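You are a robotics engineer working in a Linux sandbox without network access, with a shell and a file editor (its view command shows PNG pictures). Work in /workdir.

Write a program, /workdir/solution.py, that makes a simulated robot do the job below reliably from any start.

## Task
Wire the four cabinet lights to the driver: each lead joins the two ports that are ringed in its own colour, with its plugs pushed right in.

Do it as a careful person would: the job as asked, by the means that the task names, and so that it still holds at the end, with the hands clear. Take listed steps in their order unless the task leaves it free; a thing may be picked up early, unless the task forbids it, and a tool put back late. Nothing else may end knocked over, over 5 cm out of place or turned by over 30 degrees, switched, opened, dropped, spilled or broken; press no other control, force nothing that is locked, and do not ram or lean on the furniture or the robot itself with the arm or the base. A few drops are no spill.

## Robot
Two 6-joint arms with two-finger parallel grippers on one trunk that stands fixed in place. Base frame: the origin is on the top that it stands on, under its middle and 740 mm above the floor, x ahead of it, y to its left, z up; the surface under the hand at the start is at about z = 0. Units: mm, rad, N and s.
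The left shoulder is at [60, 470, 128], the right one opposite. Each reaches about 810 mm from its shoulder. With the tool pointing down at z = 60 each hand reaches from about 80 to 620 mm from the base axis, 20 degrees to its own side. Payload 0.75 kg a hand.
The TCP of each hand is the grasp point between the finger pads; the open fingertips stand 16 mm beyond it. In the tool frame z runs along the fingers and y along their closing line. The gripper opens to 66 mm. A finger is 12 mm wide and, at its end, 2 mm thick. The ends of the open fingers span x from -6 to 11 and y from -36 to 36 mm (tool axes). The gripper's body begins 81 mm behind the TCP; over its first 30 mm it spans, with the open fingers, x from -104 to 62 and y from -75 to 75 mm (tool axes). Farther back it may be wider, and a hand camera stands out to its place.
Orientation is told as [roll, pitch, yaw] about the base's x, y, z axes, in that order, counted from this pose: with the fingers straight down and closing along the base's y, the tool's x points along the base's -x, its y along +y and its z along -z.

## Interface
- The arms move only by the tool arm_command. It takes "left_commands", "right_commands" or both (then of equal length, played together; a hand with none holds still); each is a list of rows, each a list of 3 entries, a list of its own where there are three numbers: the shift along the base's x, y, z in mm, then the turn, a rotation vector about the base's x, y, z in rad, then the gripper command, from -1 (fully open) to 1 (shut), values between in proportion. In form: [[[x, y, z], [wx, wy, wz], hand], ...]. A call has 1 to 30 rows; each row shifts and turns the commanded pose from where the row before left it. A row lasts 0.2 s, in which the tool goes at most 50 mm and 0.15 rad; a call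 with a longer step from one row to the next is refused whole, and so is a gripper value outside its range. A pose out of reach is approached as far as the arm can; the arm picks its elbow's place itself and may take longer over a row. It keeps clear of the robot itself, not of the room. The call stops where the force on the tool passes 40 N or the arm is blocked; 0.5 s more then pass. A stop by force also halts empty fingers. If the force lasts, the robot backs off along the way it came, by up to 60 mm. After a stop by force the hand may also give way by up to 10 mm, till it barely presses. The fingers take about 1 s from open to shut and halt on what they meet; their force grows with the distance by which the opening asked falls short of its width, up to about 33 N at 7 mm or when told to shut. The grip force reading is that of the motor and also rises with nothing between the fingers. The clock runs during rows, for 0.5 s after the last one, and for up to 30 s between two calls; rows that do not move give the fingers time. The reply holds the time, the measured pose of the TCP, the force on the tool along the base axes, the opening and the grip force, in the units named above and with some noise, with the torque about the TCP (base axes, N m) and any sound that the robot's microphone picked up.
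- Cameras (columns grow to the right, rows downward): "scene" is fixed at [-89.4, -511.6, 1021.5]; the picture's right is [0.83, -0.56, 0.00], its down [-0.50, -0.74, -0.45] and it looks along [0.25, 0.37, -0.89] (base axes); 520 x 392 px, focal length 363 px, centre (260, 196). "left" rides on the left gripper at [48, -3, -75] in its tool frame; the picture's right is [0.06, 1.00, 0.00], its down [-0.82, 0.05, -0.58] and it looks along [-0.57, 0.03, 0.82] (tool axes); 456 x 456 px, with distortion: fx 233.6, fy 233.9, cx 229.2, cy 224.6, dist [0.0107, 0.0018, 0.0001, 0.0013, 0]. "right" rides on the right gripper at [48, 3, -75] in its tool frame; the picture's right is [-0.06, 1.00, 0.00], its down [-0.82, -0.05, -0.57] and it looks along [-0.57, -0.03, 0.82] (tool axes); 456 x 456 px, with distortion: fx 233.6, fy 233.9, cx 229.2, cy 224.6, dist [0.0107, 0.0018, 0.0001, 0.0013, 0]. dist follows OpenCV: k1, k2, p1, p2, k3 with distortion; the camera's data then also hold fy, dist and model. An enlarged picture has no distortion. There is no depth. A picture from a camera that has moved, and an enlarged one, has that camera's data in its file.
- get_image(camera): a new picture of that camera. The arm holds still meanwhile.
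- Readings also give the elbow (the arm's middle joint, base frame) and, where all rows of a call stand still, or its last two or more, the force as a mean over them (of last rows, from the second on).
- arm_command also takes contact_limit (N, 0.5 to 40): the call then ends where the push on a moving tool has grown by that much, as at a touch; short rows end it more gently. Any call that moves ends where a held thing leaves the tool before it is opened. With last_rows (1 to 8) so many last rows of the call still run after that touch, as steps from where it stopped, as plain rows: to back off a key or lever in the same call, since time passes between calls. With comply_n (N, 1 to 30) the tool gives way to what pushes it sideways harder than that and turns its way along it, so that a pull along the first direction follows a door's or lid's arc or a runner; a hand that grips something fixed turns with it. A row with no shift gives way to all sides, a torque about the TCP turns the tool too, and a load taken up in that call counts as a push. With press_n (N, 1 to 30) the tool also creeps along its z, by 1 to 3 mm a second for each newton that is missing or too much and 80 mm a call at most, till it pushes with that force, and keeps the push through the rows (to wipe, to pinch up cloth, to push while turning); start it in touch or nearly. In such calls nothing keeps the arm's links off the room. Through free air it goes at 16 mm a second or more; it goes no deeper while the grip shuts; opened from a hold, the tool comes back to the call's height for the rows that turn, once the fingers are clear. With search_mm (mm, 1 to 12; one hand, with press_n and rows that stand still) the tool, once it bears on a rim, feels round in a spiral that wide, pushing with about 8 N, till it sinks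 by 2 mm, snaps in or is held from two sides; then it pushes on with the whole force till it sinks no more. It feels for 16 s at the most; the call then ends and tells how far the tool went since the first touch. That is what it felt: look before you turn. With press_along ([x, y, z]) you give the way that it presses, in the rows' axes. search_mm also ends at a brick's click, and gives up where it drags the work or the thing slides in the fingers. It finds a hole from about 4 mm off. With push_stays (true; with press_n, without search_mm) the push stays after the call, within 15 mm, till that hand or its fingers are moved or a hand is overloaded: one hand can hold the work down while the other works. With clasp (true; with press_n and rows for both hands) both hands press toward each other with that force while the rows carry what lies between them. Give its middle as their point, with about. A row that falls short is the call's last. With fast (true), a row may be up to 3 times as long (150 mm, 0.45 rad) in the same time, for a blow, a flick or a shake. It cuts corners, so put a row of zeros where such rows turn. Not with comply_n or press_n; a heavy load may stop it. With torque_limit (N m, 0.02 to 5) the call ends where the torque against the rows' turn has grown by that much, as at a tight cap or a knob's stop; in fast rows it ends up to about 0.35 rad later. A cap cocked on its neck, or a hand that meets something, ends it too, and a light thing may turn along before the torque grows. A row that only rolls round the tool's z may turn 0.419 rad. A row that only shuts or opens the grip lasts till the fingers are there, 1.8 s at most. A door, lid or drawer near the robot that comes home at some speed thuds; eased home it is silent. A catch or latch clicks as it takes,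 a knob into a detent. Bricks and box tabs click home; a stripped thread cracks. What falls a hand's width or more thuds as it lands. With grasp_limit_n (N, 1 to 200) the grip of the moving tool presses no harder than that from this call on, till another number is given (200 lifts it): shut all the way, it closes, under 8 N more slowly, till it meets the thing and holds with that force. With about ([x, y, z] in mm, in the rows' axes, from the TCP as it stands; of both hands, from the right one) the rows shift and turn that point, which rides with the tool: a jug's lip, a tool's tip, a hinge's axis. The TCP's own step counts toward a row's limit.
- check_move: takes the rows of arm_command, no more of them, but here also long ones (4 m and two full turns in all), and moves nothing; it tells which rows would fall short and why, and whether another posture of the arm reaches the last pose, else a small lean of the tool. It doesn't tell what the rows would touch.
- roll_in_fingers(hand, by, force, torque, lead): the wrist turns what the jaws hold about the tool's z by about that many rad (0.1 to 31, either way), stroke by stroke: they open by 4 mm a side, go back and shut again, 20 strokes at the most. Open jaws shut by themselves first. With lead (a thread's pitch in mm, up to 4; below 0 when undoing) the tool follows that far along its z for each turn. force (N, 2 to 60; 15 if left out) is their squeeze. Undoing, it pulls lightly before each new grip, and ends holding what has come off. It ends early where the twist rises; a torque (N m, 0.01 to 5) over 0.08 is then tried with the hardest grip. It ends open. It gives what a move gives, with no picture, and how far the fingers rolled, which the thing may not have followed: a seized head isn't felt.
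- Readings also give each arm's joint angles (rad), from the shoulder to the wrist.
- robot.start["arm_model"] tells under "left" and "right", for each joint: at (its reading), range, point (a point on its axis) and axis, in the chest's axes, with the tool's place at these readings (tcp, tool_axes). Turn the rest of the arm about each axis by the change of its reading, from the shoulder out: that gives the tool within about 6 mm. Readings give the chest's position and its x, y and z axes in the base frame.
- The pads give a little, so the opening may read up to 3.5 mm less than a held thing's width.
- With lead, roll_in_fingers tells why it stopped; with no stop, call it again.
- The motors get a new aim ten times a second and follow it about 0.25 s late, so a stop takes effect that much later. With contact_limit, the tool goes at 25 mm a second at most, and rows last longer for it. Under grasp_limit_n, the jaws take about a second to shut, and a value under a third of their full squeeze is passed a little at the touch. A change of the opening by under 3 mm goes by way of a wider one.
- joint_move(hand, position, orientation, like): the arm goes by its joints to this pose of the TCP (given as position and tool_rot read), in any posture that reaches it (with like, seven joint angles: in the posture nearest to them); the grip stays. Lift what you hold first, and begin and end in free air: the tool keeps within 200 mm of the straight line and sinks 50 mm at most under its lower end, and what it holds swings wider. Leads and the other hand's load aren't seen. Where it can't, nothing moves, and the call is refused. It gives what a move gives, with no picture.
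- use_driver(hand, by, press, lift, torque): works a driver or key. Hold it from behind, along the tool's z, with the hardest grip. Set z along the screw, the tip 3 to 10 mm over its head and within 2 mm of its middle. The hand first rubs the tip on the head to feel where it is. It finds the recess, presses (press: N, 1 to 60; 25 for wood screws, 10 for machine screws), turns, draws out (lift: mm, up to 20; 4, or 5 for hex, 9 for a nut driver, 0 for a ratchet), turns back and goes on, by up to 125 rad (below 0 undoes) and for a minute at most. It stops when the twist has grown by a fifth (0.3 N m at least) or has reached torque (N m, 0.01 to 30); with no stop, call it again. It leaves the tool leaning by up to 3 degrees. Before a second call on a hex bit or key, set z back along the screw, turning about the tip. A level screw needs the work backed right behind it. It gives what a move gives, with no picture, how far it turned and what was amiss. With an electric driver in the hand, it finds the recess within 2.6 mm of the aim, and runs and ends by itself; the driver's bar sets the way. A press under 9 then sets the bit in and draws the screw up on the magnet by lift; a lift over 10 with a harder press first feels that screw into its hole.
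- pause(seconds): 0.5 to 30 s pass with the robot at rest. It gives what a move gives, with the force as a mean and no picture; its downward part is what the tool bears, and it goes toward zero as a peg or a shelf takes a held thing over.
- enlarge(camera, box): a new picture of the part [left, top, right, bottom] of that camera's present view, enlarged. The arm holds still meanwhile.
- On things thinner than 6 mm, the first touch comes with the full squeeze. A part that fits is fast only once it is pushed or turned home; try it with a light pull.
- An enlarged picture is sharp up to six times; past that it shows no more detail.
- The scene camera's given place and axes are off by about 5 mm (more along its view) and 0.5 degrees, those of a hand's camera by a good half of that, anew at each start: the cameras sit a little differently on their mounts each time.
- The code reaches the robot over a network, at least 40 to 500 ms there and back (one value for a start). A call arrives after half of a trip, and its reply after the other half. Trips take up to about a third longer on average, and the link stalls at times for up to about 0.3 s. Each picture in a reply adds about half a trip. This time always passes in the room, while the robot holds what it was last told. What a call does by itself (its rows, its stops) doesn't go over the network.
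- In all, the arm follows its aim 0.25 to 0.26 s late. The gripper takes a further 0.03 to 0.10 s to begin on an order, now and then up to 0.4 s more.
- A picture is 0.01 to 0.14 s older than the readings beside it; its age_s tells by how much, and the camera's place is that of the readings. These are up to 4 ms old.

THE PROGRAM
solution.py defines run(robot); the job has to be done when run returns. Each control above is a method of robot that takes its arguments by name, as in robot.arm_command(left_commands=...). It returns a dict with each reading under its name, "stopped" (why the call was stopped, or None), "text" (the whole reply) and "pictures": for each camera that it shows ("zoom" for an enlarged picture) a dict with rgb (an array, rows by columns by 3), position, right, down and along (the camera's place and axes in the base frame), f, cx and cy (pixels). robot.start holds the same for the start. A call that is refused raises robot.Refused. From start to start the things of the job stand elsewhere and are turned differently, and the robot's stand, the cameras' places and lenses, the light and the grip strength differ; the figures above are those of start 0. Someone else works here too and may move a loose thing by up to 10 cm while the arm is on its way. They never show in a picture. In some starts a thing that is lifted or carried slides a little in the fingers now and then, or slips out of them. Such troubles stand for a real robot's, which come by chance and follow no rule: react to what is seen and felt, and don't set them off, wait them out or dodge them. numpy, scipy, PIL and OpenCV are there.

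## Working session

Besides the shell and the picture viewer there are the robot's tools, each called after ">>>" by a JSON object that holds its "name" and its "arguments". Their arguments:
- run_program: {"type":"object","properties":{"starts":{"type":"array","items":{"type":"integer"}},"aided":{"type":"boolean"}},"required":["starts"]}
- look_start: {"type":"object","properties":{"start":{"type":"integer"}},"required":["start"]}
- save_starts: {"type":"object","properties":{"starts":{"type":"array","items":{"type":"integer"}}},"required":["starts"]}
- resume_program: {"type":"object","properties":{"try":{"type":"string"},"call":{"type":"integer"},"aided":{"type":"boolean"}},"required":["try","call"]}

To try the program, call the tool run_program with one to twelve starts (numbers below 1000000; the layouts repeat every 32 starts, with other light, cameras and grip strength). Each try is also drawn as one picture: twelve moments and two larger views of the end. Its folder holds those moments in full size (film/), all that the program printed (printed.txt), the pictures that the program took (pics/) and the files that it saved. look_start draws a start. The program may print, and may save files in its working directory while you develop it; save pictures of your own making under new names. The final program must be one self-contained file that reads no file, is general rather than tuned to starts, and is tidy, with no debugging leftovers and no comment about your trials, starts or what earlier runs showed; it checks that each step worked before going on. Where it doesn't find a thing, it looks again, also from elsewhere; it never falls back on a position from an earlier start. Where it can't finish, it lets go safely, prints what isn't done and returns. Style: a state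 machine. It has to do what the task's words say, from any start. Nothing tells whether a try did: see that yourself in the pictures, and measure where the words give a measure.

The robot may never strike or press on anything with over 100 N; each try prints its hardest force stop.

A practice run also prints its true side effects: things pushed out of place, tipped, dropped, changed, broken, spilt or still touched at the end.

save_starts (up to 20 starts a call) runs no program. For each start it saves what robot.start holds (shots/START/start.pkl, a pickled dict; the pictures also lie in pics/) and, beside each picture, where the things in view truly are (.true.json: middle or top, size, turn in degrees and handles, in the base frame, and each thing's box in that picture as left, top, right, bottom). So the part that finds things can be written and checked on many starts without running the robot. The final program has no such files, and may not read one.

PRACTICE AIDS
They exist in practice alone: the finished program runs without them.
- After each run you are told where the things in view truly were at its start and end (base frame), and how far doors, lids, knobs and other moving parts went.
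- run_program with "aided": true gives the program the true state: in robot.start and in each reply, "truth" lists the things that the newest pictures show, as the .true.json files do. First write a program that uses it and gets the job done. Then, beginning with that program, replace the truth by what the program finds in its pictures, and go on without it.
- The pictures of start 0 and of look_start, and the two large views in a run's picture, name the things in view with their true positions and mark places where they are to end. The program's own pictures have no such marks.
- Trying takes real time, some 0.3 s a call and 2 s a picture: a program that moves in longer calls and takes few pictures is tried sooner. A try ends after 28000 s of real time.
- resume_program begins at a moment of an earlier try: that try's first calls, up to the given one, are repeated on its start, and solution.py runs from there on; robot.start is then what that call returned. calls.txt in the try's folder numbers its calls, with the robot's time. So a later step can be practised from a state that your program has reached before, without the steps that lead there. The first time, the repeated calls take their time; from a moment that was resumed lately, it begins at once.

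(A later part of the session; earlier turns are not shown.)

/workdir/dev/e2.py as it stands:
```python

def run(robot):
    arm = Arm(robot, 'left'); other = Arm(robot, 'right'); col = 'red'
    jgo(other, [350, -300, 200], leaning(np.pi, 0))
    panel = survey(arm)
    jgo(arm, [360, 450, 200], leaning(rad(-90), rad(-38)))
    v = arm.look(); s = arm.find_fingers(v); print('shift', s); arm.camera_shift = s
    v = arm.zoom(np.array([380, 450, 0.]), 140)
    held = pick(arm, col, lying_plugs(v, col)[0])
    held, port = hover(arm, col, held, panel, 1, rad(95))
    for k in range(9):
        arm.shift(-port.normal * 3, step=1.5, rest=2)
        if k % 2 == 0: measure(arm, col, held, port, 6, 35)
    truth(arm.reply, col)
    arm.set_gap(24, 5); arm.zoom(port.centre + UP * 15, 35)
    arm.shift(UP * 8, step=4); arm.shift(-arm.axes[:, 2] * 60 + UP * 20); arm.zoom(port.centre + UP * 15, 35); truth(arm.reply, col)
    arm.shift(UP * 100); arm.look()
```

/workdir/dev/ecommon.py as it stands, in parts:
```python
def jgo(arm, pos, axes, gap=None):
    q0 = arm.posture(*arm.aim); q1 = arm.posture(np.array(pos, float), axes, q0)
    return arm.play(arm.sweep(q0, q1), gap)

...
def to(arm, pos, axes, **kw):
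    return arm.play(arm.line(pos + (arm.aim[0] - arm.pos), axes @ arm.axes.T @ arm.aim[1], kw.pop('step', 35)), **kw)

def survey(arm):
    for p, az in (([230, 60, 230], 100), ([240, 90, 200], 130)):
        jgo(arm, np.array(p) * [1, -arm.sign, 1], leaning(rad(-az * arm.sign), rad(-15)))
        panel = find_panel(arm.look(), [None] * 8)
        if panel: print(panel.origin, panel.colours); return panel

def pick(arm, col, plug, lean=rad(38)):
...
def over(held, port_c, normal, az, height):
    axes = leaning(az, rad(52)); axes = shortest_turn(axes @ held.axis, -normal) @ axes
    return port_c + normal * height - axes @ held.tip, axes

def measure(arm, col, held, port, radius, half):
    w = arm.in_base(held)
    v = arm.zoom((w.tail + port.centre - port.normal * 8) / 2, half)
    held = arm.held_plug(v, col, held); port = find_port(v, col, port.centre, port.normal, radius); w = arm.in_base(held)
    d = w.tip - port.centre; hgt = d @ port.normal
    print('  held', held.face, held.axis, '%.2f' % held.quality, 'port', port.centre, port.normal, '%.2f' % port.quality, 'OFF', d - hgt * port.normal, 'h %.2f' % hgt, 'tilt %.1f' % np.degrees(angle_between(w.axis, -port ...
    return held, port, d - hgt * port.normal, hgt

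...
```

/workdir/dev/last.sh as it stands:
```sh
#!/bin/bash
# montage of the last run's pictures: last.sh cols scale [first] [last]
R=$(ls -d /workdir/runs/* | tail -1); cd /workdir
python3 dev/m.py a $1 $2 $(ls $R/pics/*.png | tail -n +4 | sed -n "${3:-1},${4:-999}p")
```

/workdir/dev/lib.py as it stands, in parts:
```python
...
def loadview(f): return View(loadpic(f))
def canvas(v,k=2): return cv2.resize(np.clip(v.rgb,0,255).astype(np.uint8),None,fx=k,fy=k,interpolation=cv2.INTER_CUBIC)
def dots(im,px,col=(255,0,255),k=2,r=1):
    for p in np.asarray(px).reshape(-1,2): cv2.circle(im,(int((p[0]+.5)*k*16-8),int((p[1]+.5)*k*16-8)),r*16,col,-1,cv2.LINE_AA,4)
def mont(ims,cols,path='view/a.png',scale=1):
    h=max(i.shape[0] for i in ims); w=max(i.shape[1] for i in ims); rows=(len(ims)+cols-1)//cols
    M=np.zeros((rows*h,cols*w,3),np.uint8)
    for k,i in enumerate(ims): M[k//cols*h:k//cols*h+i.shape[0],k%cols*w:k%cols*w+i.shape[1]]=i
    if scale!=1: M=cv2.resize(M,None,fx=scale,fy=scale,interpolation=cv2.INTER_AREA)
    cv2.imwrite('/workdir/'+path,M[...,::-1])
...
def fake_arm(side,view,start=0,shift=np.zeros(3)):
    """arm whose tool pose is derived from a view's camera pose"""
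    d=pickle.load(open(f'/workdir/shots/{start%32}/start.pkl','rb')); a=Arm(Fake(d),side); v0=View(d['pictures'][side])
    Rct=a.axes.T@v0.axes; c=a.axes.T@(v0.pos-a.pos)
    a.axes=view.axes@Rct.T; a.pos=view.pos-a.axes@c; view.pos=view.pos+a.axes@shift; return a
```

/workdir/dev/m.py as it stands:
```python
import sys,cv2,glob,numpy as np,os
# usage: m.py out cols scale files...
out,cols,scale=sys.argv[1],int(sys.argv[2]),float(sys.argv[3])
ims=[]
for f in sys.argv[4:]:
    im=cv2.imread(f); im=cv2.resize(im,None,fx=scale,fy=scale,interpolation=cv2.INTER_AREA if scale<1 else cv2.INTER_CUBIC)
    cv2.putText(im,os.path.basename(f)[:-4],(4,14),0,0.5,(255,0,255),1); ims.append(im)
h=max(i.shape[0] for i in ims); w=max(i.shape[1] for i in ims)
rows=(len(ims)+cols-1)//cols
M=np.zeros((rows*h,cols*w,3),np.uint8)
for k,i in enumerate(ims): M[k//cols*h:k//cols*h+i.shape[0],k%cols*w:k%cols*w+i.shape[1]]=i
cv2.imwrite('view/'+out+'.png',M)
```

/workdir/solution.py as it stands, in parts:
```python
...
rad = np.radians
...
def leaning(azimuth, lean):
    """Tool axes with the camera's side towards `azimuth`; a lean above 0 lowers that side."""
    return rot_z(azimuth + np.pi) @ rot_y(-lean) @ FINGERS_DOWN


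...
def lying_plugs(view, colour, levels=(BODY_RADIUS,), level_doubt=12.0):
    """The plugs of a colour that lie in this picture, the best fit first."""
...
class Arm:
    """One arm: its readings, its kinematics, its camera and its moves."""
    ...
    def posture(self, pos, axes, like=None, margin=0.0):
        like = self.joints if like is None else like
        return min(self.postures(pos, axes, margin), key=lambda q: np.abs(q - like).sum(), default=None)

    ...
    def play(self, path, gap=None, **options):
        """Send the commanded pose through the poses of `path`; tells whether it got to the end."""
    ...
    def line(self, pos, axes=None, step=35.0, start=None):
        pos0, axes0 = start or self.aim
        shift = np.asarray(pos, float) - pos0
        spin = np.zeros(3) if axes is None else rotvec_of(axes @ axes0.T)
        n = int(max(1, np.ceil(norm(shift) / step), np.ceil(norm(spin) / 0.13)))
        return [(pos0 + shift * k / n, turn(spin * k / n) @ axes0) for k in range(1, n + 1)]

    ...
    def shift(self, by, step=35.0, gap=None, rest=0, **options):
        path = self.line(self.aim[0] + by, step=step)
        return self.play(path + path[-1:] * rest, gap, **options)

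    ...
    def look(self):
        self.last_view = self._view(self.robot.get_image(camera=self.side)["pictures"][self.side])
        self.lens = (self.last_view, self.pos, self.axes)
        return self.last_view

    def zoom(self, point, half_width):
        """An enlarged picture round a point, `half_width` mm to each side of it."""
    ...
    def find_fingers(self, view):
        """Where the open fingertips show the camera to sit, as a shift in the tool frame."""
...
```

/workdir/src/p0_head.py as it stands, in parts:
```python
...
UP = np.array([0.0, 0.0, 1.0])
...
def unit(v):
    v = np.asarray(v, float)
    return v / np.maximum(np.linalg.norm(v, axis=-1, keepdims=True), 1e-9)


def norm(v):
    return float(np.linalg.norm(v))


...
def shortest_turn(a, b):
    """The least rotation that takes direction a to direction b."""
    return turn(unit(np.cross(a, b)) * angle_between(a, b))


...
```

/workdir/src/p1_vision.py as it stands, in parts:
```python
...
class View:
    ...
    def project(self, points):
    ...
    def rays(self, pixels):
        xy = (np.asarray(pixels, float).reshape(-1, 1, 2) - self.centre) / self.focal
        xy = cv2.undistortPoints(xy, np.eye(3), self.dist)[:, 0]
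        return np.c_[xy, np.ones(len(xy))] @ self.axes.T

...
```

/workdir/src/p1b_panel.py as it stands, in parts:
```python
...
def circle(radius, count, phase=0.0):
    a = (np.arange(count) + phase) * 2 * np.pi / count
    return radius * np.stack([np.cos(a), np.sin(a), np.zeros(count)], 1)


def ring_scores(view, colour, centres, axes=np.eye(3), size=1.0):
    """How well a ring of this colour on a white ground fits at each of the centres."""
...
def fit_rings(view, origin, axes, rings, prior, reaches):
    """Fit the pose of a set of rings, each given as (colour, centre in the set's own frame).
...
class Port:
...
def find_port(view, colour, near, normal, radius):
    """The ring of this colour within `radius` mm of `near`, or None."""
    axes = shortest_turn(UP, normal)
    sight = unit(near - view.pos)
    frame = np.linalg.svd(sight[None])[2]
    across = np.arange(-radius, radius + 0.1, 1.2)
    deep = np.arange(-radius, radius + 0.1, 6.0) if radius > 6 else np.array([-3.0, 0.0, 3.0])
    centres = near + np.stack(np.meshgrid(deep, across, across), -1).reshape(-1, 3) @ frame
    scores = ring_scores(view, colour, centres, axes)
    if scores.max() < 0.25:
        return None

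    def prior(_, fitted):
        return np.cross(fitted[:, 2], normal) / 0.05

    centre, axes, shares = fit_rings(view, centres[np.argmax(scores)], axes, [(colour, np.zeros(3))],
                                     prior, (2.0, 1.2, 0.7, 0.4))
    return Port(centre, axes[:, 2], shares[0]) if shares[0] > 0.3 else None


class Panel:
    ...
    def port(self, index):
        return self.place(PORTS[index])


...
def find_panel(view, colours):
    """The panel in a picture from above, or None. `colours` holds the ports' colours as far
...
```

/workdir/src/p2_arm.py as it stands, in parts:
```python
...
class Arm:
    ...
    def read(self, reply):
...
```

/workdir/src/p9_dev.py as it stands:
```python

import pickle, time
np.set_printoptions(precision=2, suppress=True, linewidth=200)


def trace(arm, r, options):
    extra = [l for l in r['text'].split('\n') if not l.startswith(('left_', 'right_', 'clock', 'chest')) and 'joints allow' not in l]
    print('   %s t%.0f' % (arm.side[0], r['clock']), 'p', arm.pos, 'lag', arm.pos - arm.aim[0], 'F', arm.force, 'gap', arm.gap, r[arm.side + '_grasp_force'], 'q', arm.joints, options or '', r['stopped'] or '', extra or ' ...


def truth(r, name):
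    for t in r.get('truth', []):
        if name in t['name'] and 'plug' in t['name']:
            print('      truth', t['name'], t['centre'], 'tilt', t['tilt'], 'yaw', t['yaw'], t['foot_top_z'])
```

View /workdir/view/a.png

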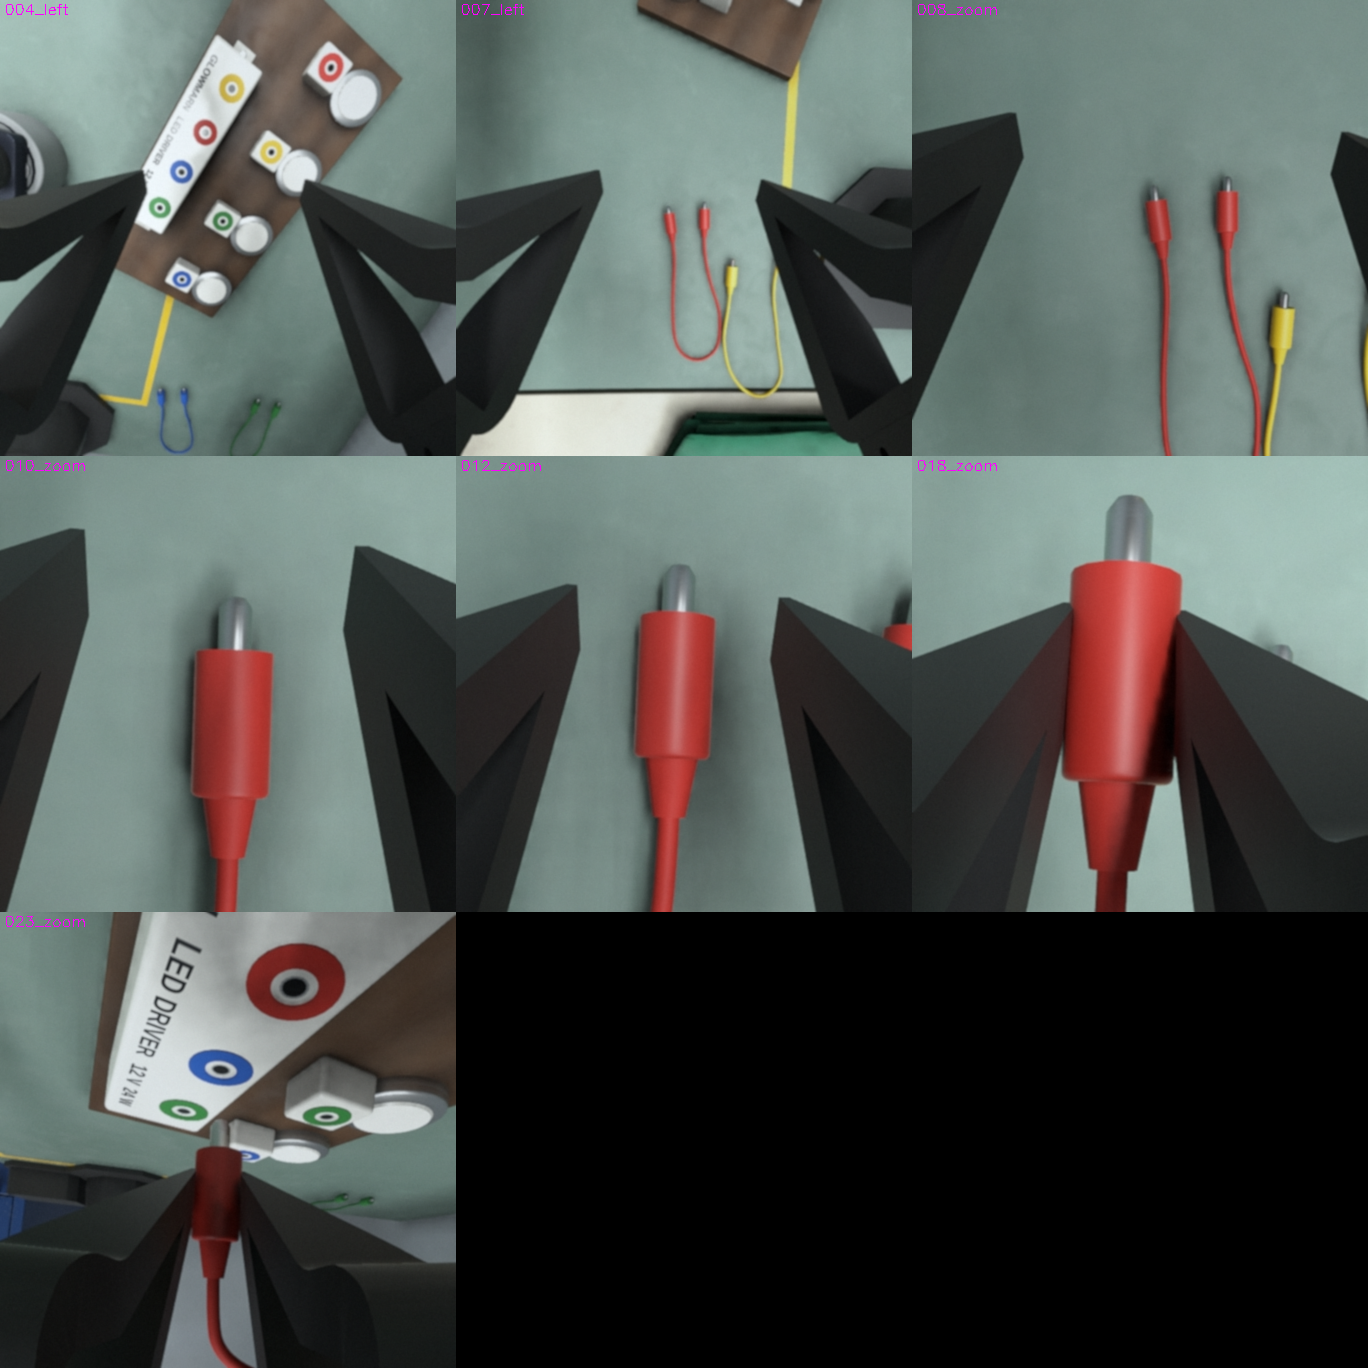

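```bash
cd /workdir && cat > dev/t9.py <<'E'
exec(open('/workdir/dev/lib.py').read())
R='runs/010_start0/pics/'
v=loadview(R+'004_left.png'); p=find_panel(v,[None]*8); print(p.origin,p.axes, p.port(1))
v=loadview(R+'023_zoom.png'); a=fake_arm('left',loadview(R+'023_zoom.png'))
print(v.pos, v.axes, v.focal, v.centre)
near=p.port(1); n=p.axes[:,2]
print('near px', v.project(near), 'dist', norm(near-v.pos))
for r in (24,40,60):
    q=find_port(v,'red',near,n,r); print(r, q and (q.centre,q.normal,q.quality))
ray=v.rays([[295,72]])[0]
for d in range(50,130,8):
    c=v.pos+unit(ray)*d
    print(d,c,ring_scores(v,'red',c[None],shortest_turn(UP,n)))
E
python3 dev/t9.py
```

```text
[233.17  42.79   1.82] [[-0.35  0.94  0.04]
 [-0.94 -0.35  0.02]
 [ 0.03 -0.03  1.  ]] [196.48  84.45  44.34]
[189.3 182.2 117. ] [[ 0.99  0.1   0.12]
 [ 0.12 -0.01 -0.99]
 [-0.09  1.   -0.02]] [350.2 350.2] [223.9 332.1]
near px [231.14  84.99] dist 122.0089939975693
24 None
40 None
60 None
50 [199.15 144.25  85.97] [0.]
58 [200.73 138.18  81.01] [0.]
66 [202.3  132.1   76.04] [0.]
74 [203.88 126.03  71.08] [0.]
82 [205.45 119.96  66.12] [0.]
90 [207.03 113.89  61.15] [0.15]
98 [208.61 107.81  56.19] [0.59]
106 [210.18 101.74  51.22] [0.93]
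114 [211.76  95.67  46.26] [0.98]
122 [213.33  89.6   41.3 ] [0.79]
```

```bash
cd /workdir && cat >> dev/t9.py <<'E'
axes=shortest_turn(UP,n); radius=40
sight = unit(near - v.pos); frame = np.linalg.svd(sight[None])[2]
across = np.arange(-radius, radius + 0.1, 1.2); deep = np.arange(-radius, radius + 0.1, 6.0)
centres = near + np.stack(np.meshgrid(deep, across, across), -1).reshape(-1, 3) @ frame
s=ring_scores(v,'red',centres,axes); print(s.max(), centres[s.argmax()], (s>0.98*s.max()).sum())
c0=centres[s.argmax()]
for reaches in ((2.0,),(2.0,1.2),(2.0,1.2,.7),(2,1.2,.7,.4)):
    print(fit_rings(v,c0,axes,[('red',np.zeros(3))],lambda o,a:np.cross(a[:,2],n)/0.05,reaches))
im=canvas(v); dots(im,v.project(c0+circle(12.5,36)@axes.T)); dots(im,v.project(c0+circle(6,36)@axes.T)); mont([im],1)
E
python3 dev/t9.py | tail -14
```

```text
122 [213.33  89.6   41.3 ] [0.79]
0.98450834 [211.17  99.13  49.55] 3
(array([204.21, 123.88,  69.92]), array([[ 0.67,  0.74,  0.01],
       [-0.74,  0.67,  0.05],
       [ 0.03, -0.04,  1.  ]]), array([1.]))
(array([204.21, 123.88,  69.92]), array([[ 0.67,  0.74,  0.01],
       [-0.74,  0.67,  0.05],
       [ 0.03, -0.04,  1.  ]]), array([0.]))
(array([204.21, 123.88,  69.92]), array([[ 0.67,  0.74,  0.01],
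       [-0.74,  0.67,  0.05],
       [ 0.03, -0.04,  1.  ]]), array([0.]))
(array([204.21, 123.88,  69.92]), array([[ 0.67,  0.74,  0.01],
       [-0.74,  0.67,  0.05],
       [ 0.03, -0.04,  1.  ]]), array([0.]))
```

View /workdir/view/a.png

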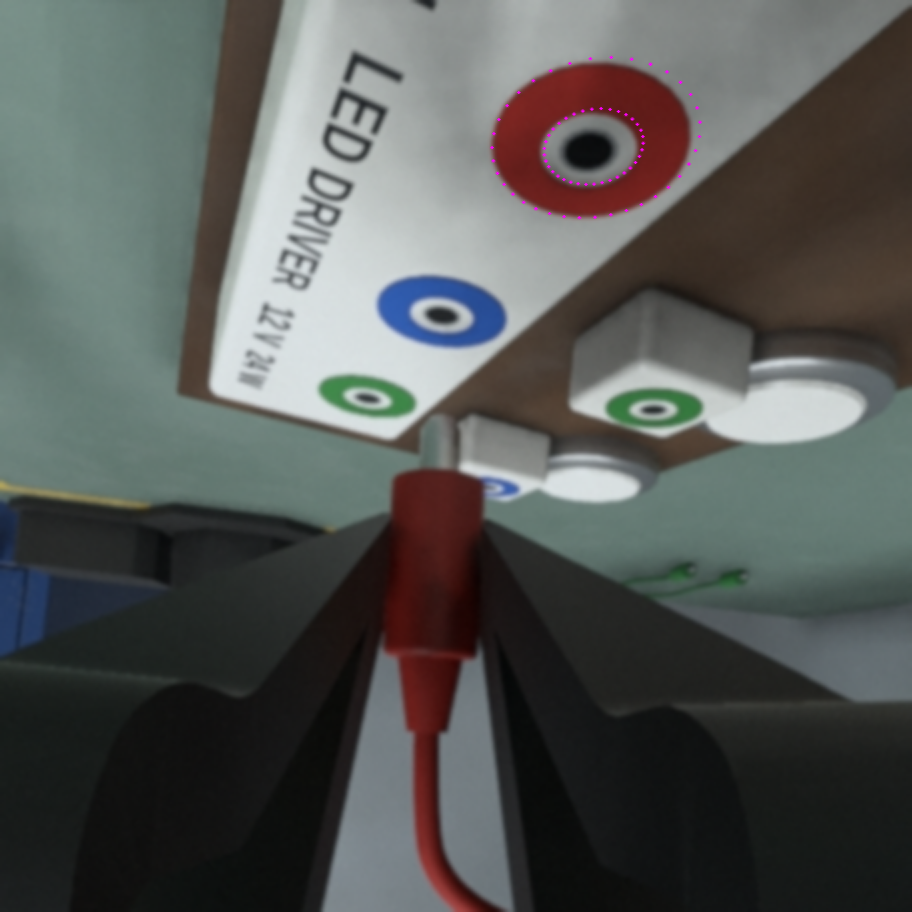

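```bash
cd /workdir && python3 - <<'E'
s=open('src/p1b_panel.py').read()
s=s.replace("        return np.cross(fitted[:, 2], normal) / 0.05\n","        return np.r_[np.cross(fitted[:, 2], normal) / 0.05, fitted[:, 0] @ axes[:, 1] / 0.001]\n")
s=s.replace("""    centre, axes, shares = fit_rings(view, centres[np.argmax(scores)], axes, [(colour, np.zeros(3))],
                                     prior, (2.0, 1.2, 0.7, 0.4))
    return Port(centre, axes[:, 2], shares[0]) if shares[0] > 0.3 else None""","""    centre, fitted, shares = fit_rings(view, centres[np.argmax(scores)], axes, [(colour, np.zeros(3))],
                                       prior, (2.0, 1.2, 0.7, 0.4))
    return Port(centre, fitted[:, 2], shares[0]) if shares[0] > 0.3 else None""")
open('src/p1b_panel.py','w').write(s)
E
python3 dev/t9.py | sed -n 8,12p; cat src/p*.py dev/ecommon.py dev/e2.py > solution.py
```

```text
24 (array([211.49,  95.7 ,  47.11]), array([-0.02,  0.01,  1.  ]), np.float64(1.0))
40 (array([211.5 ,  95.7 ,  47.11]), array([-0.02,  0.01,  1.  ]), np.float64(1.0))
60 (array([211.49,  95.7 ,  47.11]), array([-0.02,  0.01,  1.  ]), np.float64(1.0))
50 [199.15 144.25  85.97] [0.]
58 [200.73 138.18  81.01] [0.]
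```

>>> {"name": "run_program", "arguments": {"starts": [0], "aided": true}}

```text
start 0: the program ran to its end; ended at 68 s after 48 calls; force stops 0; side effects: none; picture: runs/011_start0/film.png
truly, at the start (base frame, mm): red light lead middle [321.0, 550.0, 3.0]; red barrel plug middle [315.0, 446.0, 7.0], turned -53.0 degrees; red barrel plug middle [356.0, 454.0, 7.0], turned -165.0 degrees; yellow light lead middle [242.0, 593.0, 3.0]; yellow barrel plug middle [217.0, 475.0, 6.0], turned -10.0 degrees; yellow barrel plug middle [278.0, 514.0, 6.0], turned 179.0 degrees; green light lead middle [437.0, -457.0, 3.0]; green barrel plug middle [416.0, -356.0, 7.0], turned -170.0 degrees; green barrel plug middle [458.0, -356.0, 7.0], turned -27.0 degrees; blue light lead middle [285.0, -461.0, 3.0]; blue barrel plug middle [239.0, -369.0, 7.0], turned -29.0 degrees; blue barrel plug middle [279.0, -358.0, 7.0], turned 3.0 degrees; cabinet light panel middle [251.0, 49.0, 21.0], turned -108.0 degrees
truly, at the end (base frame, mm): red light lead middle [326.0, 127.0, 32.0]; red barrel plug middle [238.0, 70.0, 37.0], turned 104.0 degrees; yellow light lead middle [242.0, 593.0, 3.0]; green light lead middle [437.0, -457.0, 3.0]; green barrel plug middle [416.0, -356.0, 7.0], turned -170.0 degrees; green barrel plug middle [458.0, -356.0, 7.0], turned -27.0 degrees; blue light lead middle [285.0, -461.0, 3.0]; blue barrel plug middle [239.0, -369.0, 7.0], turned -29.0 degrees; blue barrel plug middle [279.0, -358.0, 7.0], turned 3.0 degrees; cabinet light panel middle [251.0, 48.0, 21.0], turned -108.0 degrees
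4 OFF [2.8  1.21 0.04] h 1.27 tilt 0.6
   l t46 p [214.4 107.5  72.7] lag [-0.62  1.48  3.83] F [-1.3  0.1  5.1] gap 11.5 33.2 q [ 0.98 -0.    2.47  2.03  0.42 -2.4 ]   
   l t48 p [215.3 106.8  72.5] lag [0.23 0.8  6.63] F [-0.9  0.5  6.5] gap 11.5 33.0 q [ 0.98  0.    2.47  2.05  0.42 -2.42]   
  held [ 9.44 -0.55 19.33] [ 0.8  -0.01  0.59] 1.00 port [213.76  96.96  45.81] [-0.02  0.01  1.  ] 0.67 OFF [2.61 0.14 0.04] h -1.99 tilt 0.8
   l t50 p [215.8 105.7  72. ] lag [ 0.68 -0.27  9.12] F [-0.5  1.7  7.5] gap 11.5 32.8 q [ 0.98  0.01  2.48  2.1   0.43 -2.46]   
   l t52 p [215.9 104.4  71.7] lag [ 0.72 -1.54 11.82] F [-0.6  1.8 11. ] gap 11.5 32.8 q [ 0.98  0.02  2.48  2.12  0.45 -2.49]   
  held [ 9.3  -0.17 19.72] [ 0.8  -0.01  0.6 ] 0.96 port [213.94  96.92  45.5 ] [-0.02  0.01  1.  ] 0.63 OFF [ 3.62 -3.26  0.09] h -2.41 tilt 1.0
   l t54 p [216.2 103.9  71.4] lag [ 0.97 -2.02 14.52] F [-3.5  4.7 16.3] gap 11.5 32.8 q [ 0.98  0.02  2.48  2.15  0.45 -2.52]   
   l t56 p [216.3 102.9  71.2] lag [ 1.01 -2.99 17.32] F [-3.7  6.8 17. ] gap 11.5 32.7 q [ 0.98  0.03  2.48  2.17  0.46 -2.54]   
  held [ 9.65 -0.3  18.83] [ 0.83 -0.    0.56] 1.00 port [214.09  97.13  45.37] [-0.02  0.01  1.  ] 0.67 OFF [ 3.72 -3.93  0.09] h -2.43 tilt 1.2
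   l t58 p [216.4 101.3  70.5] lag [ 1.06 -4.56 19.62] F [-4.6  8.  20. ] gap 11.5 33.0 q [ 0.98  0.04  2.48  2.2   0.48 -2.57]   
   l t60 p [216.2 100.   70. ] lag [ 0.8  -5.83 22.12] F [-5.   8.3 23.1] gap 11.5 33.0 q [ 0.98  0.04  2.48  2.22  0.49 -2.6 ]   
  held [ 9.75 -0.42 18.19] [0.89 0.   0.45] 0.90 port [214.09  97.4   45.17] [-0.02  0.    1.  ] 0.59 OFF [ 3.5  -5.88  0.08] h -2.89 tilt 7.2
      truth red barrel plug [301.0, 258.0, 11.0] tilt 68 yaw -155.0 [-6.0, 27.0]
      truth red barrel plug [210.0, 87.0, 63.0] tilt 7 yaw -92.0 [40.0, 85.0]
   l t62 p [214.7 103.5  59.6] lag [-0.7  -2.33 11.72] F [-1.8  0.5  9.9] gap 23.8 0.0 q [ 0.99  0.06  2.49  2.22  0.48 -2.6 ]   
   l t64 p [213.4 106.5  59.9] lag [-2.    0.67  4.02] F [ 0.5 -1.5 -0.6] gap 23.8 0.2 q [ 0.99  0.05  2.49  2.17  0.46 -2.54]   
   l t65 p [207.6 153.2 113.4] lag [-2.38 -0.59  1.87] F [ 2.8 -6.1 -2.5] gap 23.6 0.1 q [ 0.89 -0.26  2.56  1.54  0.45 -1.95]   
      truth red barrel plug [288.0, 261.0, 11.0] tilt 65 yaw -36.0 [-6.0, 28.0]
      truth red barrel plug [237.0, 71.0, 37.0] tilt 117 yaw 99.0 [19.0, 54.0]
   l t67 p [206.  156.4 204.8] lag [-3.98  2.61 -6.73] F [ 0.7 -1.  -5.6] gap 23.6 0.2 q [ 0.88 -0.46  2.36  0.86  0.61 -1.17]
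```

```bash
cd /workdir && sed -n 17,45p runs/011_start0/printed.txt | cut -c1-200; bash dev/last.sh 4 0.8 7
```

```text
  held [ 8.71 -0.55 21.27] [ 0.78 -0.01  0.63] 0.90 port [213.56  95.18  48.27] [-0.02  0.01  1.  ] 0.98 OFF [-13.73 -13.08  -0.06] h 33.19 tilt 4.5
   l t33 p [206.7 104.9  89.5] lag [-3.05 -0.97  4.62] F [ 0.4 -1.1  4.1] gap 11.5 32.8 q [ 1.01 -0.06  2.44  1.8   0.38 -2.15]   
  held [ 9.36 -0.22 20.22] [ 0.79 -0.01  0.61] 1.00 port [213.58  95.75  47.08] [-0.02  0.01  1.  ] 0.85 OFF [-5.56 -0.88 -0.1 ] h 13.14 tilt 1.5
   l t35 p [213.5 107.2  79.3] lag [-1.54 -0.17  3.74] F [-0.3 -2.2  3.4] gap 11.5 32.8 q [ 0.99 -0.02  2.47  1.98  0.4  -2.35]   
  held [ 9.4  -0.16 19.67] [ 0.79 -0.    0.61] 0.98 port [213.81  96.7   46.11] [-0.02  0.01  1.  ] 0.80 OFF [1.47 0.46 0.02] h 4.32 tilt 0.8
   l t37 p [210.9 108.7  78. ] lag [-3.09  1.75  2.78] F [-2.1 -2.6  4.8] gap 11.5 33.4 q [ 0.98 -0.02  2.48  1.99  0.42 -2.35]   
  held [ 9.17 -0.52 20.12] [ 0.79 -0.    0.61] 0.81 port [213.8   96.68  46.29] [-0.02  0.01  1.  ] 0.76 OFF [-1.89  1.29 -0.05] h 2.86 tilt 0.4
   l t40 p [213.6 106.4  80.7] lag [-2.19  0.92  4.22] F [-0.7 -1.6  4.4] gap 11.5 32.7 q [ 0.98 -0.03  2.46  1.94  0.41 -2.31]   
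  held [ 9.09 -0.59 19.9 ] [ 0.79 -0.01  0.61] 0.96 port [213.82  96.48  46.35] [-0.02  0.01  1.  ] 0.81 OFF [ 0.78 -0.53  0.02] h 5.56 tilt 0.3
   l t42 p [215.  107.6  80.4] lag [0.09 1.52 5.53] F [ 1.4 -0.3  3.4] gap 11.5 32.6 q [ 0.98 -0.03  2.47  1.98  0.4  -2.34]   
   l t44 p [215.5 107.9  76.1] lag [0.54 1.85 4.23] F [ 0.6 -0.5  4.4] gap 11.5 33.1 q [ 0.98 -0.01  2.47  2.01  0.41 -2.38]   
  held [ 9.47 -0.57 19.8 ] [ 0.8  -0.01  0.6 ] 0.96 port [213.91  96.67  45.79] [-0.02  0.01  1.  ] 0.74 OFF [2.8  1.21 0.04] h 1.27 tilt 0.6
   l t46 p [214.4 107.5  72.7] lag [-0.62  1.48  3.83] F [-1.3  0.1  5.1] gap 11.5 33.2 q [ 0.98 -0.    2.47  2.03  0.42 -2.4 ]   
   l t48 p [215.3 106.8  72.5] lag [0.23 0.8  6.63] F [-0.9  0.5  6.5] gap 11.5 33.0 q [ 0.98  0.    2.47  2.05  0.42 -2.42]   
  held [ 9.44 -0.55 19.33] [ 0.8  -0.01  0.59] 1.00 port [213.76  96.96  45.81] [-0.02  0.01  1.  ] 0.67 OFF [2.61 0.14 0.04] h -1.99 tilt 0.8
   l t50 p [215.8 105.7  72. ] lag [ 0.68 -0.27  9.12] F [-0.5  1.7  7.5] gap 11.5 32.8 q [ 0.98  0.01  2.48  2.1   0.43 -2.46]   
   l t52 p [215.9 104.4  71.7] lag [ 0.72 -1.54 11.82] F [-0.6  1.8 11. ] gap 11.5 32.8 q [ 0.98  0.02  2.48  2.12  0.45 -2.49]   
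  held [ 9.3  -0.17 19.72] [ 0.8  -0.01  0.6 ] 0.96 port [213.94  96.92  45.5 ] [-0.02  0.01  1.  ] 0.63 OFF [ 3.62 -3.26  0.09] h -2.41 tilt 1.0
   l t54 p [216.2 103.9  71.4] lag [ 0.97 -2.02 14.52] F [-3.5  4.7 16.3] gap 11.5 32.8 q [ 0.98  0.02  2.48  2.15  0.45 -2.52]   
   l t56 p [216.3 102.9  71.2] lag [ 1.01 -2.99 17.32] F [-3.7  6.8 17. ] gap 11.5 32.7 q [ 0.98  0.03  2.48  2.17  0.46 -2.54]   
  held [ 9.65 -0.3  18.83] [ 0.83 -0.    0.56] 1.00 port [214.09  97.13  45.37] [-0.02  0.01  1.  ] 0.67 OFF [ 3.72 -3.93  0.09] h -2.43 tilt 1.2
   l t58 p [216.4 101.3  70.5] lag [ 1.06 -4.56 19.62] F [-4.6  8.  20. ] gap 11.5 33.0 q [ 0.98  0.04  2.48  2.2   0.48 -2.57]   
   l t60 p [216.2 100.   70. ] lag [ 0.8  -5.83 22.12] F [-5.   8.3 23.1] gap 11.5 33.0 q [ 0.98  0.04  2.48  2.22  0.49 -2.6 ]   
  held [ 9.75 -0.42 18.19] [0.89 0.   0.45] 0.90 port [214.09  97.4   45.17] [-0.02  0.    1.  ] 0.59 OFF [ 3.5  -5.88  0.08] h -2.89 tilt 7.2
      truth red barrel plug [301.0, 258.0, 11.0] tilt 68 yaw -155.0 [-6.0, 27.0]
      truth red barrel plug [210.0, 87.0, 63.0] tilt 7 yaw -92.0 [40.0, 85.0]
   l t62 p [214.7 103.5  59.6] lag [-0.7  -2.33 11.72] F [-1.8  0.5  9.9] gap 23.8 0.0 q [ 0.99  0.06  2.49  2.22  0.48 -2.6 ]   
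   l t64 p [213.4 106.5  59.9] lag [-2.    0.67  4.02] F [ 0.5 -1.5 -0.6] gap 23.8 0.2 q [ 0.99  0.05  2.49  2.17  0.46 -2.54]   
   l t65 p [207.6 153.2 113.4] lag [-2.38 -0.59  1.87] F [ 2.8 -6.1 -2.5] gap 23.6 0.1 q [ 0.89 -0.26  2.56  1.54  0.45 -1.95]   
```

View /workdir/view/a.png

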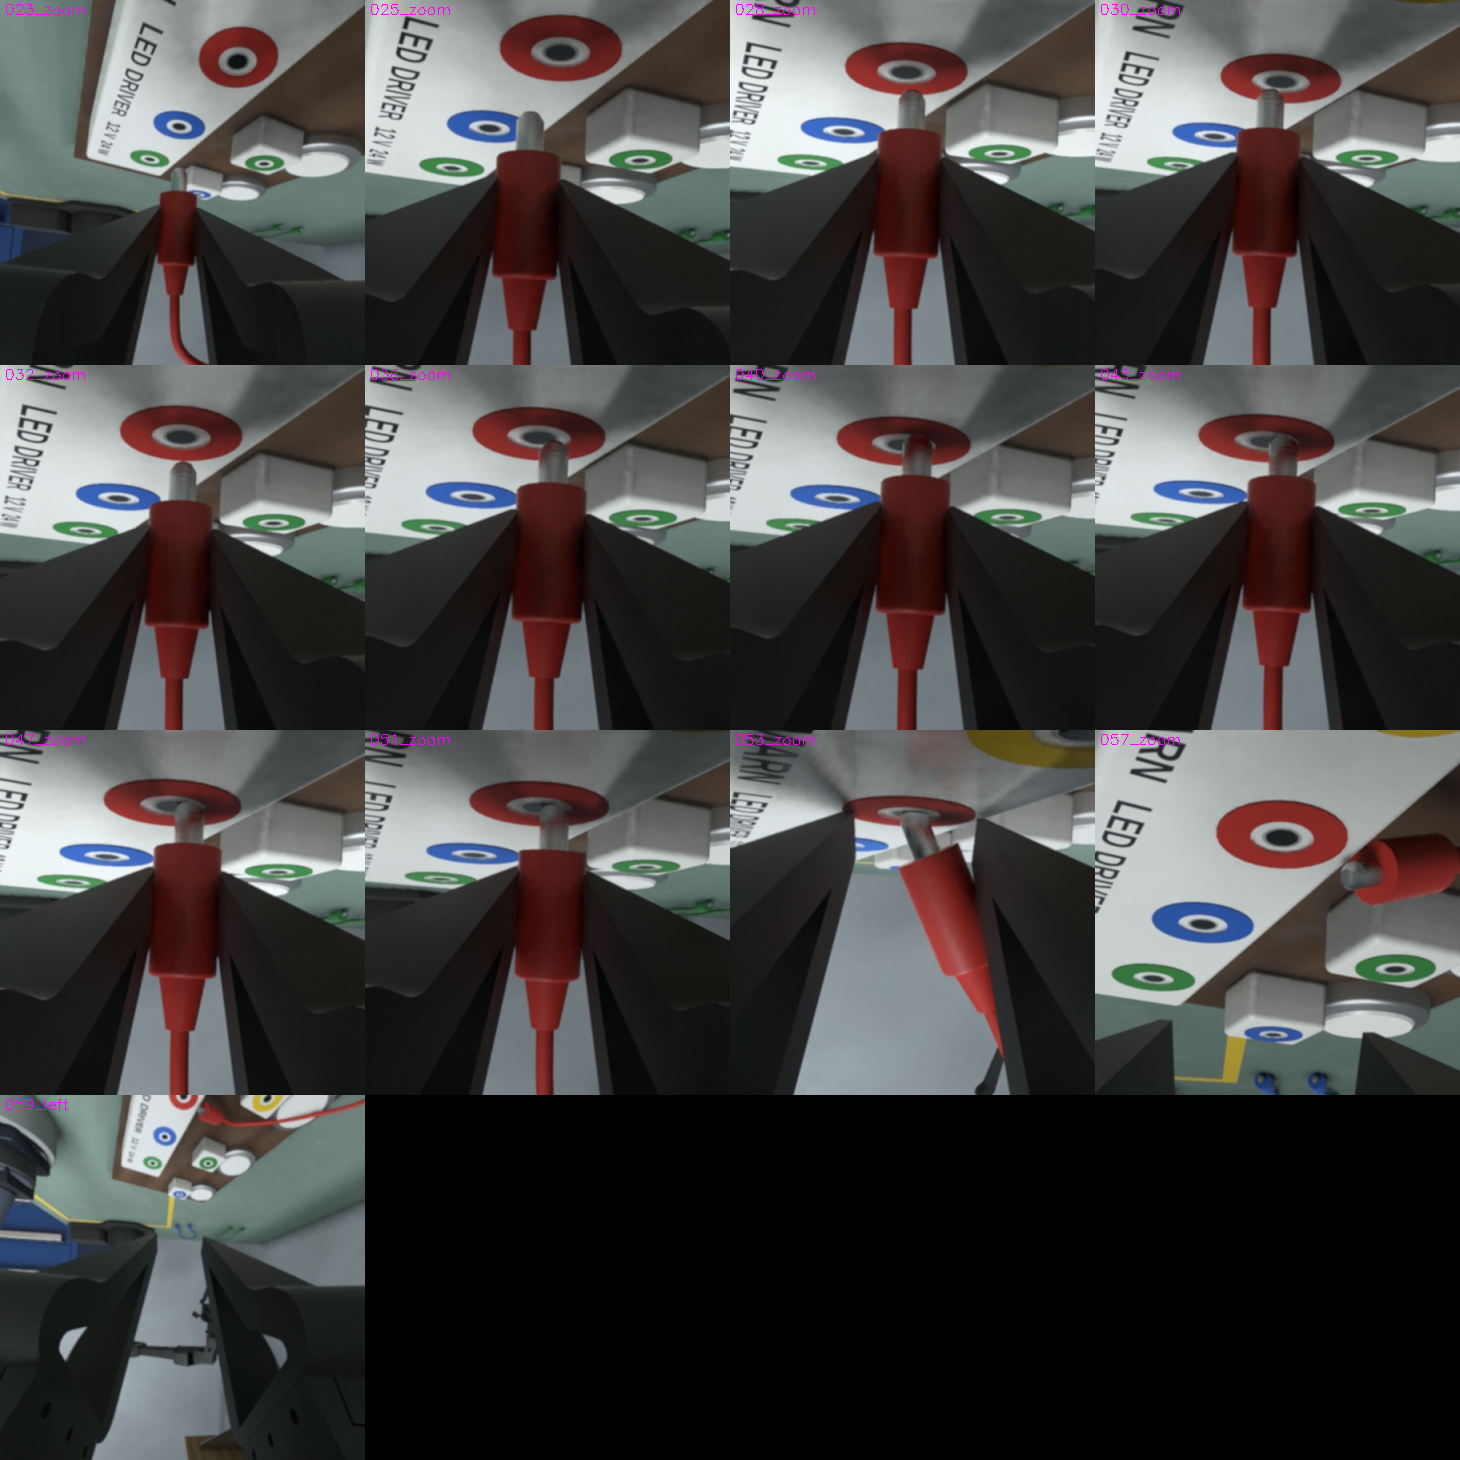

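```bash
cd /workdir && python3 - <<'E'
s=open('src/p9_dev.py').read()
s=s.replace("'q', arm.joints,","'dq', jointlag(arm),")
s+='''

def jointlag(arm):
    q = arm.posture(arm.pos, arm.axes); a = arm.posture(*arm.aim)
    return None if q is None or a is None else np.round((q - a) * 1000).astype(int)
'''
open('src/p9_dev.py','w').write(s)
E
cat > dev/e3.py <<'E'

def run(robot):
    arm = Arm(robot, 'left'); other = Arm(robot, 'right'); col = 'red'
    jgo(other, [350, -300, 200], leaning(np.pi, 0))
    panel = survey(arm)
    jgo(arm, [360, 450, 200], leaning(rad(-90), rad(-38)))
    v = arm.look(); s = arm.find_fingers(v); print('shift', s); arm.camera_shift = s
    v = arm.zoom(np.array([380, 450, 0.]), 140)
    held = pick(arm, col, lying_plugs(v, col)[0])
    az = rad(95)
    port = Port(panel.port(4), panel.axes[:, 2], 0)
    jgo(arm, *over(held, port.centre, port.normal, az, 70))
    arm.play(arm.line(*over(held, port.centre, port.normal, az, 32)))
    held, port, off, h = measure(arm, col, held, port, 40, 65)
    for err, force in (([0, 0, 0], 12), ([2.5, 0, 0], 15), ([0, 2.5, 0], 15), ([0, -2.5, 0], 20)):
        print('TRIAL', err, force)
        to(arm, *over(held, port.centre + err, port.normal, az, 14), step=10)
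        held, port, off, h = measure(arm, col, held, port, 8, 38)
        to(arm, *over(held, port.centre + err, port.normal, az, 2), step=4)
        held, port, off, h = measure(arm, col, held, port, 6, 38)
        arm.play([arm.aim] * 5, press_n=force, search_mm=4, press_along=(-port.normal).tolist())
        held, port, off, h = measure(arm, col, held, port, 6, 38)
        truth(arm.reply, col)
        for k in range(7):
            arm.shift(port.normal * 5, step=2.5, rest=2)
        held, port, off, h = measure(arm, col, held, port, 8, 38)
E
cat src/p*.py dev/ecommon.py dev/e3.py > solution.py
```

```text
(no output)
```

>>> {"name": "run_program", "arguments": {"starts": [0], "aided": true}}

```text
start 0: the program ran to its end; ended at 147 s after 74 calls; force stops 0; side effects: wi red lead a is still touched; picture: runs/012_start0/film.png
truly, at the start (base frame, mm): red light lead middle [321.0, 550.0, 3.0]; red barrel plug middle [315.0, 446.0, 7.0], turned -53.0 degrees; red barrel plug middle [356.0, 454.0, 7.0], turned -165.0 degrees; yellow light lead middle [242.0, 593.0, 3.0]; yellow barrel plug middle [217.0, 475.0, 6.0], turned -10.0 degrees; yellow barrel plug middle [278.0, 514.0, 6.0], turned 179.0 degrees; green light lead middle [437.0, -457.0, 3.0]; green barrel plug middle [416.0, -356.0, 7.0], turned -170.0 degrees; green barrel plug middle [458.0, -356.0, 7.0], turned -27.0 degrees; blue light lead middle [285.0, -461.0, 3.0]; blue barrel plug middle [239.0, -369.0, 7.0], turned -29.0 degrees; blue barrel plug middle [279.0, -358.0, 7.0], turned 3.0 degrees; cabinet light panel middle [251.0, 49.0, 21.0], turned -108.0 degrees
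truly, at the end (base frame, mm): red light lead middle [369.0, 233.0, 46.0]; red barrel plug middle [308.0, 191.0, 75.0], turned -94.0 degrees; red barrel plug middle [356.0, 368.0, 7.0], turned 2.0 degrees; yellow light lead middle [242.0, 593.0, 3.0]; yellow barrel plug middle [278.0, 514.0, 6.0], turned 179.0 degrees; green light lead middle [437.0, -457.0, 3.0]; green barrel plug middle [416.0, -356.0, 7.0], turned -170.0 degrees; green barrel plug middle [458.0, -356.0, 7.0], turned -27.0 degrees; blue light lead middle [285.0, -461.0, 3.0]; blue barrel plug middle [239.0, -369.0, 7.0], turned -29.0 degrees; blue barrel plug middle [279.0, -358.0, 7.0], turned 3.0 degrees; cabinet light panel middle [246.0, 53.0, 21.0], turned -106.0 degrees
.14  39.67] [-0.03  0.01  1.  ] 0.83 OFF [-12.94   1.74  -0.46] h 13.02 tilt 0.5
TRIAL [0, -2.5, 0] 20
   l t128 p [315.2 205.3  83.1] lag [-17.23   0.01 -15.98] F [-5.8  0.9  0.7] gap 11.5 33.3 dq [ 15  19  21 -46   4   8]   
  held [ 9.36 -0.46 18.4 ] [0.86 0.01 0.51] 0.89 port [318.49 197.01  39.72] [-0.03  0.01  1.  ] 0.81 OFF [-0.95 -3.22  0.01] h 16.59 tilt 1.3
   l t130 p [316.  204.2  70.3] lag [-18.43  -1.68 -14.2 ] F [-5.3  1.3  3.5] gap 11.5 33.5 dq [ 22  15  17 -53  -2  17]   
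  held [ 9.58 -0.05 18.39] [ 0.86 -0.01  0.51] 0.87 port [318.4  196.71  38.96] [-0.03  0.02  1.  ] 0.78 OFF [-0.76 -3.69  0.04] h 4.29 tilt 0.8
   l t134 p [317.8 202.9  53.9] lag [-16.63  -2.98 -30.6 ] F [-0.1  1.4  0.7] gap 11.5 33.3 dq [  14   93   20   18   33 -109] {'press_n': 20, 'search_mm': 4, 'press_along': [0.0315284398305735, -0.0163821971012054, -0.9993685912114645]} stopped in row 5 (left hand): it sank and bears again, or is held from two sides; the commanded pose is now the measured one ['the left tool went since the first touch: [0.1, -0.2, -5.6]', 'heard: snap', 'stopped in row 5 (left hand): it sank and bears again, or is held from two sides; the commanded pose is now the measured one']
  held [12.7  -0.53 13.71] [ 0.91 -0.01  0.41] 0.90 port [318.22 196.79  37.77] [-0.03  0.02  1.  ] 0.43 OFF [-0.    1.17 -0.02] h -11.06 tilt 5.6
      truth red barrel plug [311.0, 189.0, 46.0] tilt 1 yaw -94.0 [24.0, 68.0]
      truth red barrel plug [358.0, 368.0, 7.0] tilt 90 yaw 2.0 [0.0, 14.0]
   l t136 p [317.7 202.9  54.1] lag [ 0.07 -0.08 -4.8 ] F [  3.4  -5.2 -11.4] gap 11.5 32.8 dq [ 1 16 -2  3 -2 -2]   
   l t138 p [315.8 203.9  54.4] lag [-1.66  0.85 -9.49] F [  5.8  -2.6 -14.4] gap 11.5 32.4 dq [  3  23  -1  -5 -10   0]   
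   l t139 p [314.1 204.8  58.5] lag [ -3.2    1.67 -10.39] F [  7.   -3.1 -17.1] gap 11.5 32.7 dq [  2  22   2 -13 -11   2]   
   l t141 p [315.5 203.9  69.1] lag [-1.63  0.69 -4.79] F [ 0.8 -0.1 -7.2] gap 11.5 33.3 dq [ 2  8  2 -5 -7  2]   ['heard: pop']
   l t143 p [315.9 203.7  74.1] lag [-1.06  0.42 -4.78] F [ 0.1  0.6 -6.8] gap 11.5 33.1 dq [ 2 10  1 -3 -7  5]   
   l t145 p [314.9 204.   78.7] lag [-1.89  0.64 -5.18] F [-1.3 -1.4 -6.4] gap 11.5 33.1 dq [ 2 10  2 -6 -4  4]   
   l t146 p [315.  203.8  84. ] lag [-1.63  0.36 -4.88] F [ 0.6 -0.7 -6.1] gap 11.5 33.2 dq [ 3  9  5  2 -7 -2]   
  held [ 9.51 -0.26 18.35] [ 0.86 -0.    0.5 ] 0.85 port [315.17 199.01  39.7 ] [-0.03  0.01  1.  ] 0.74 OFF [ 1.69 -6.9   0.15] h 17.39 tilt 0.1
```

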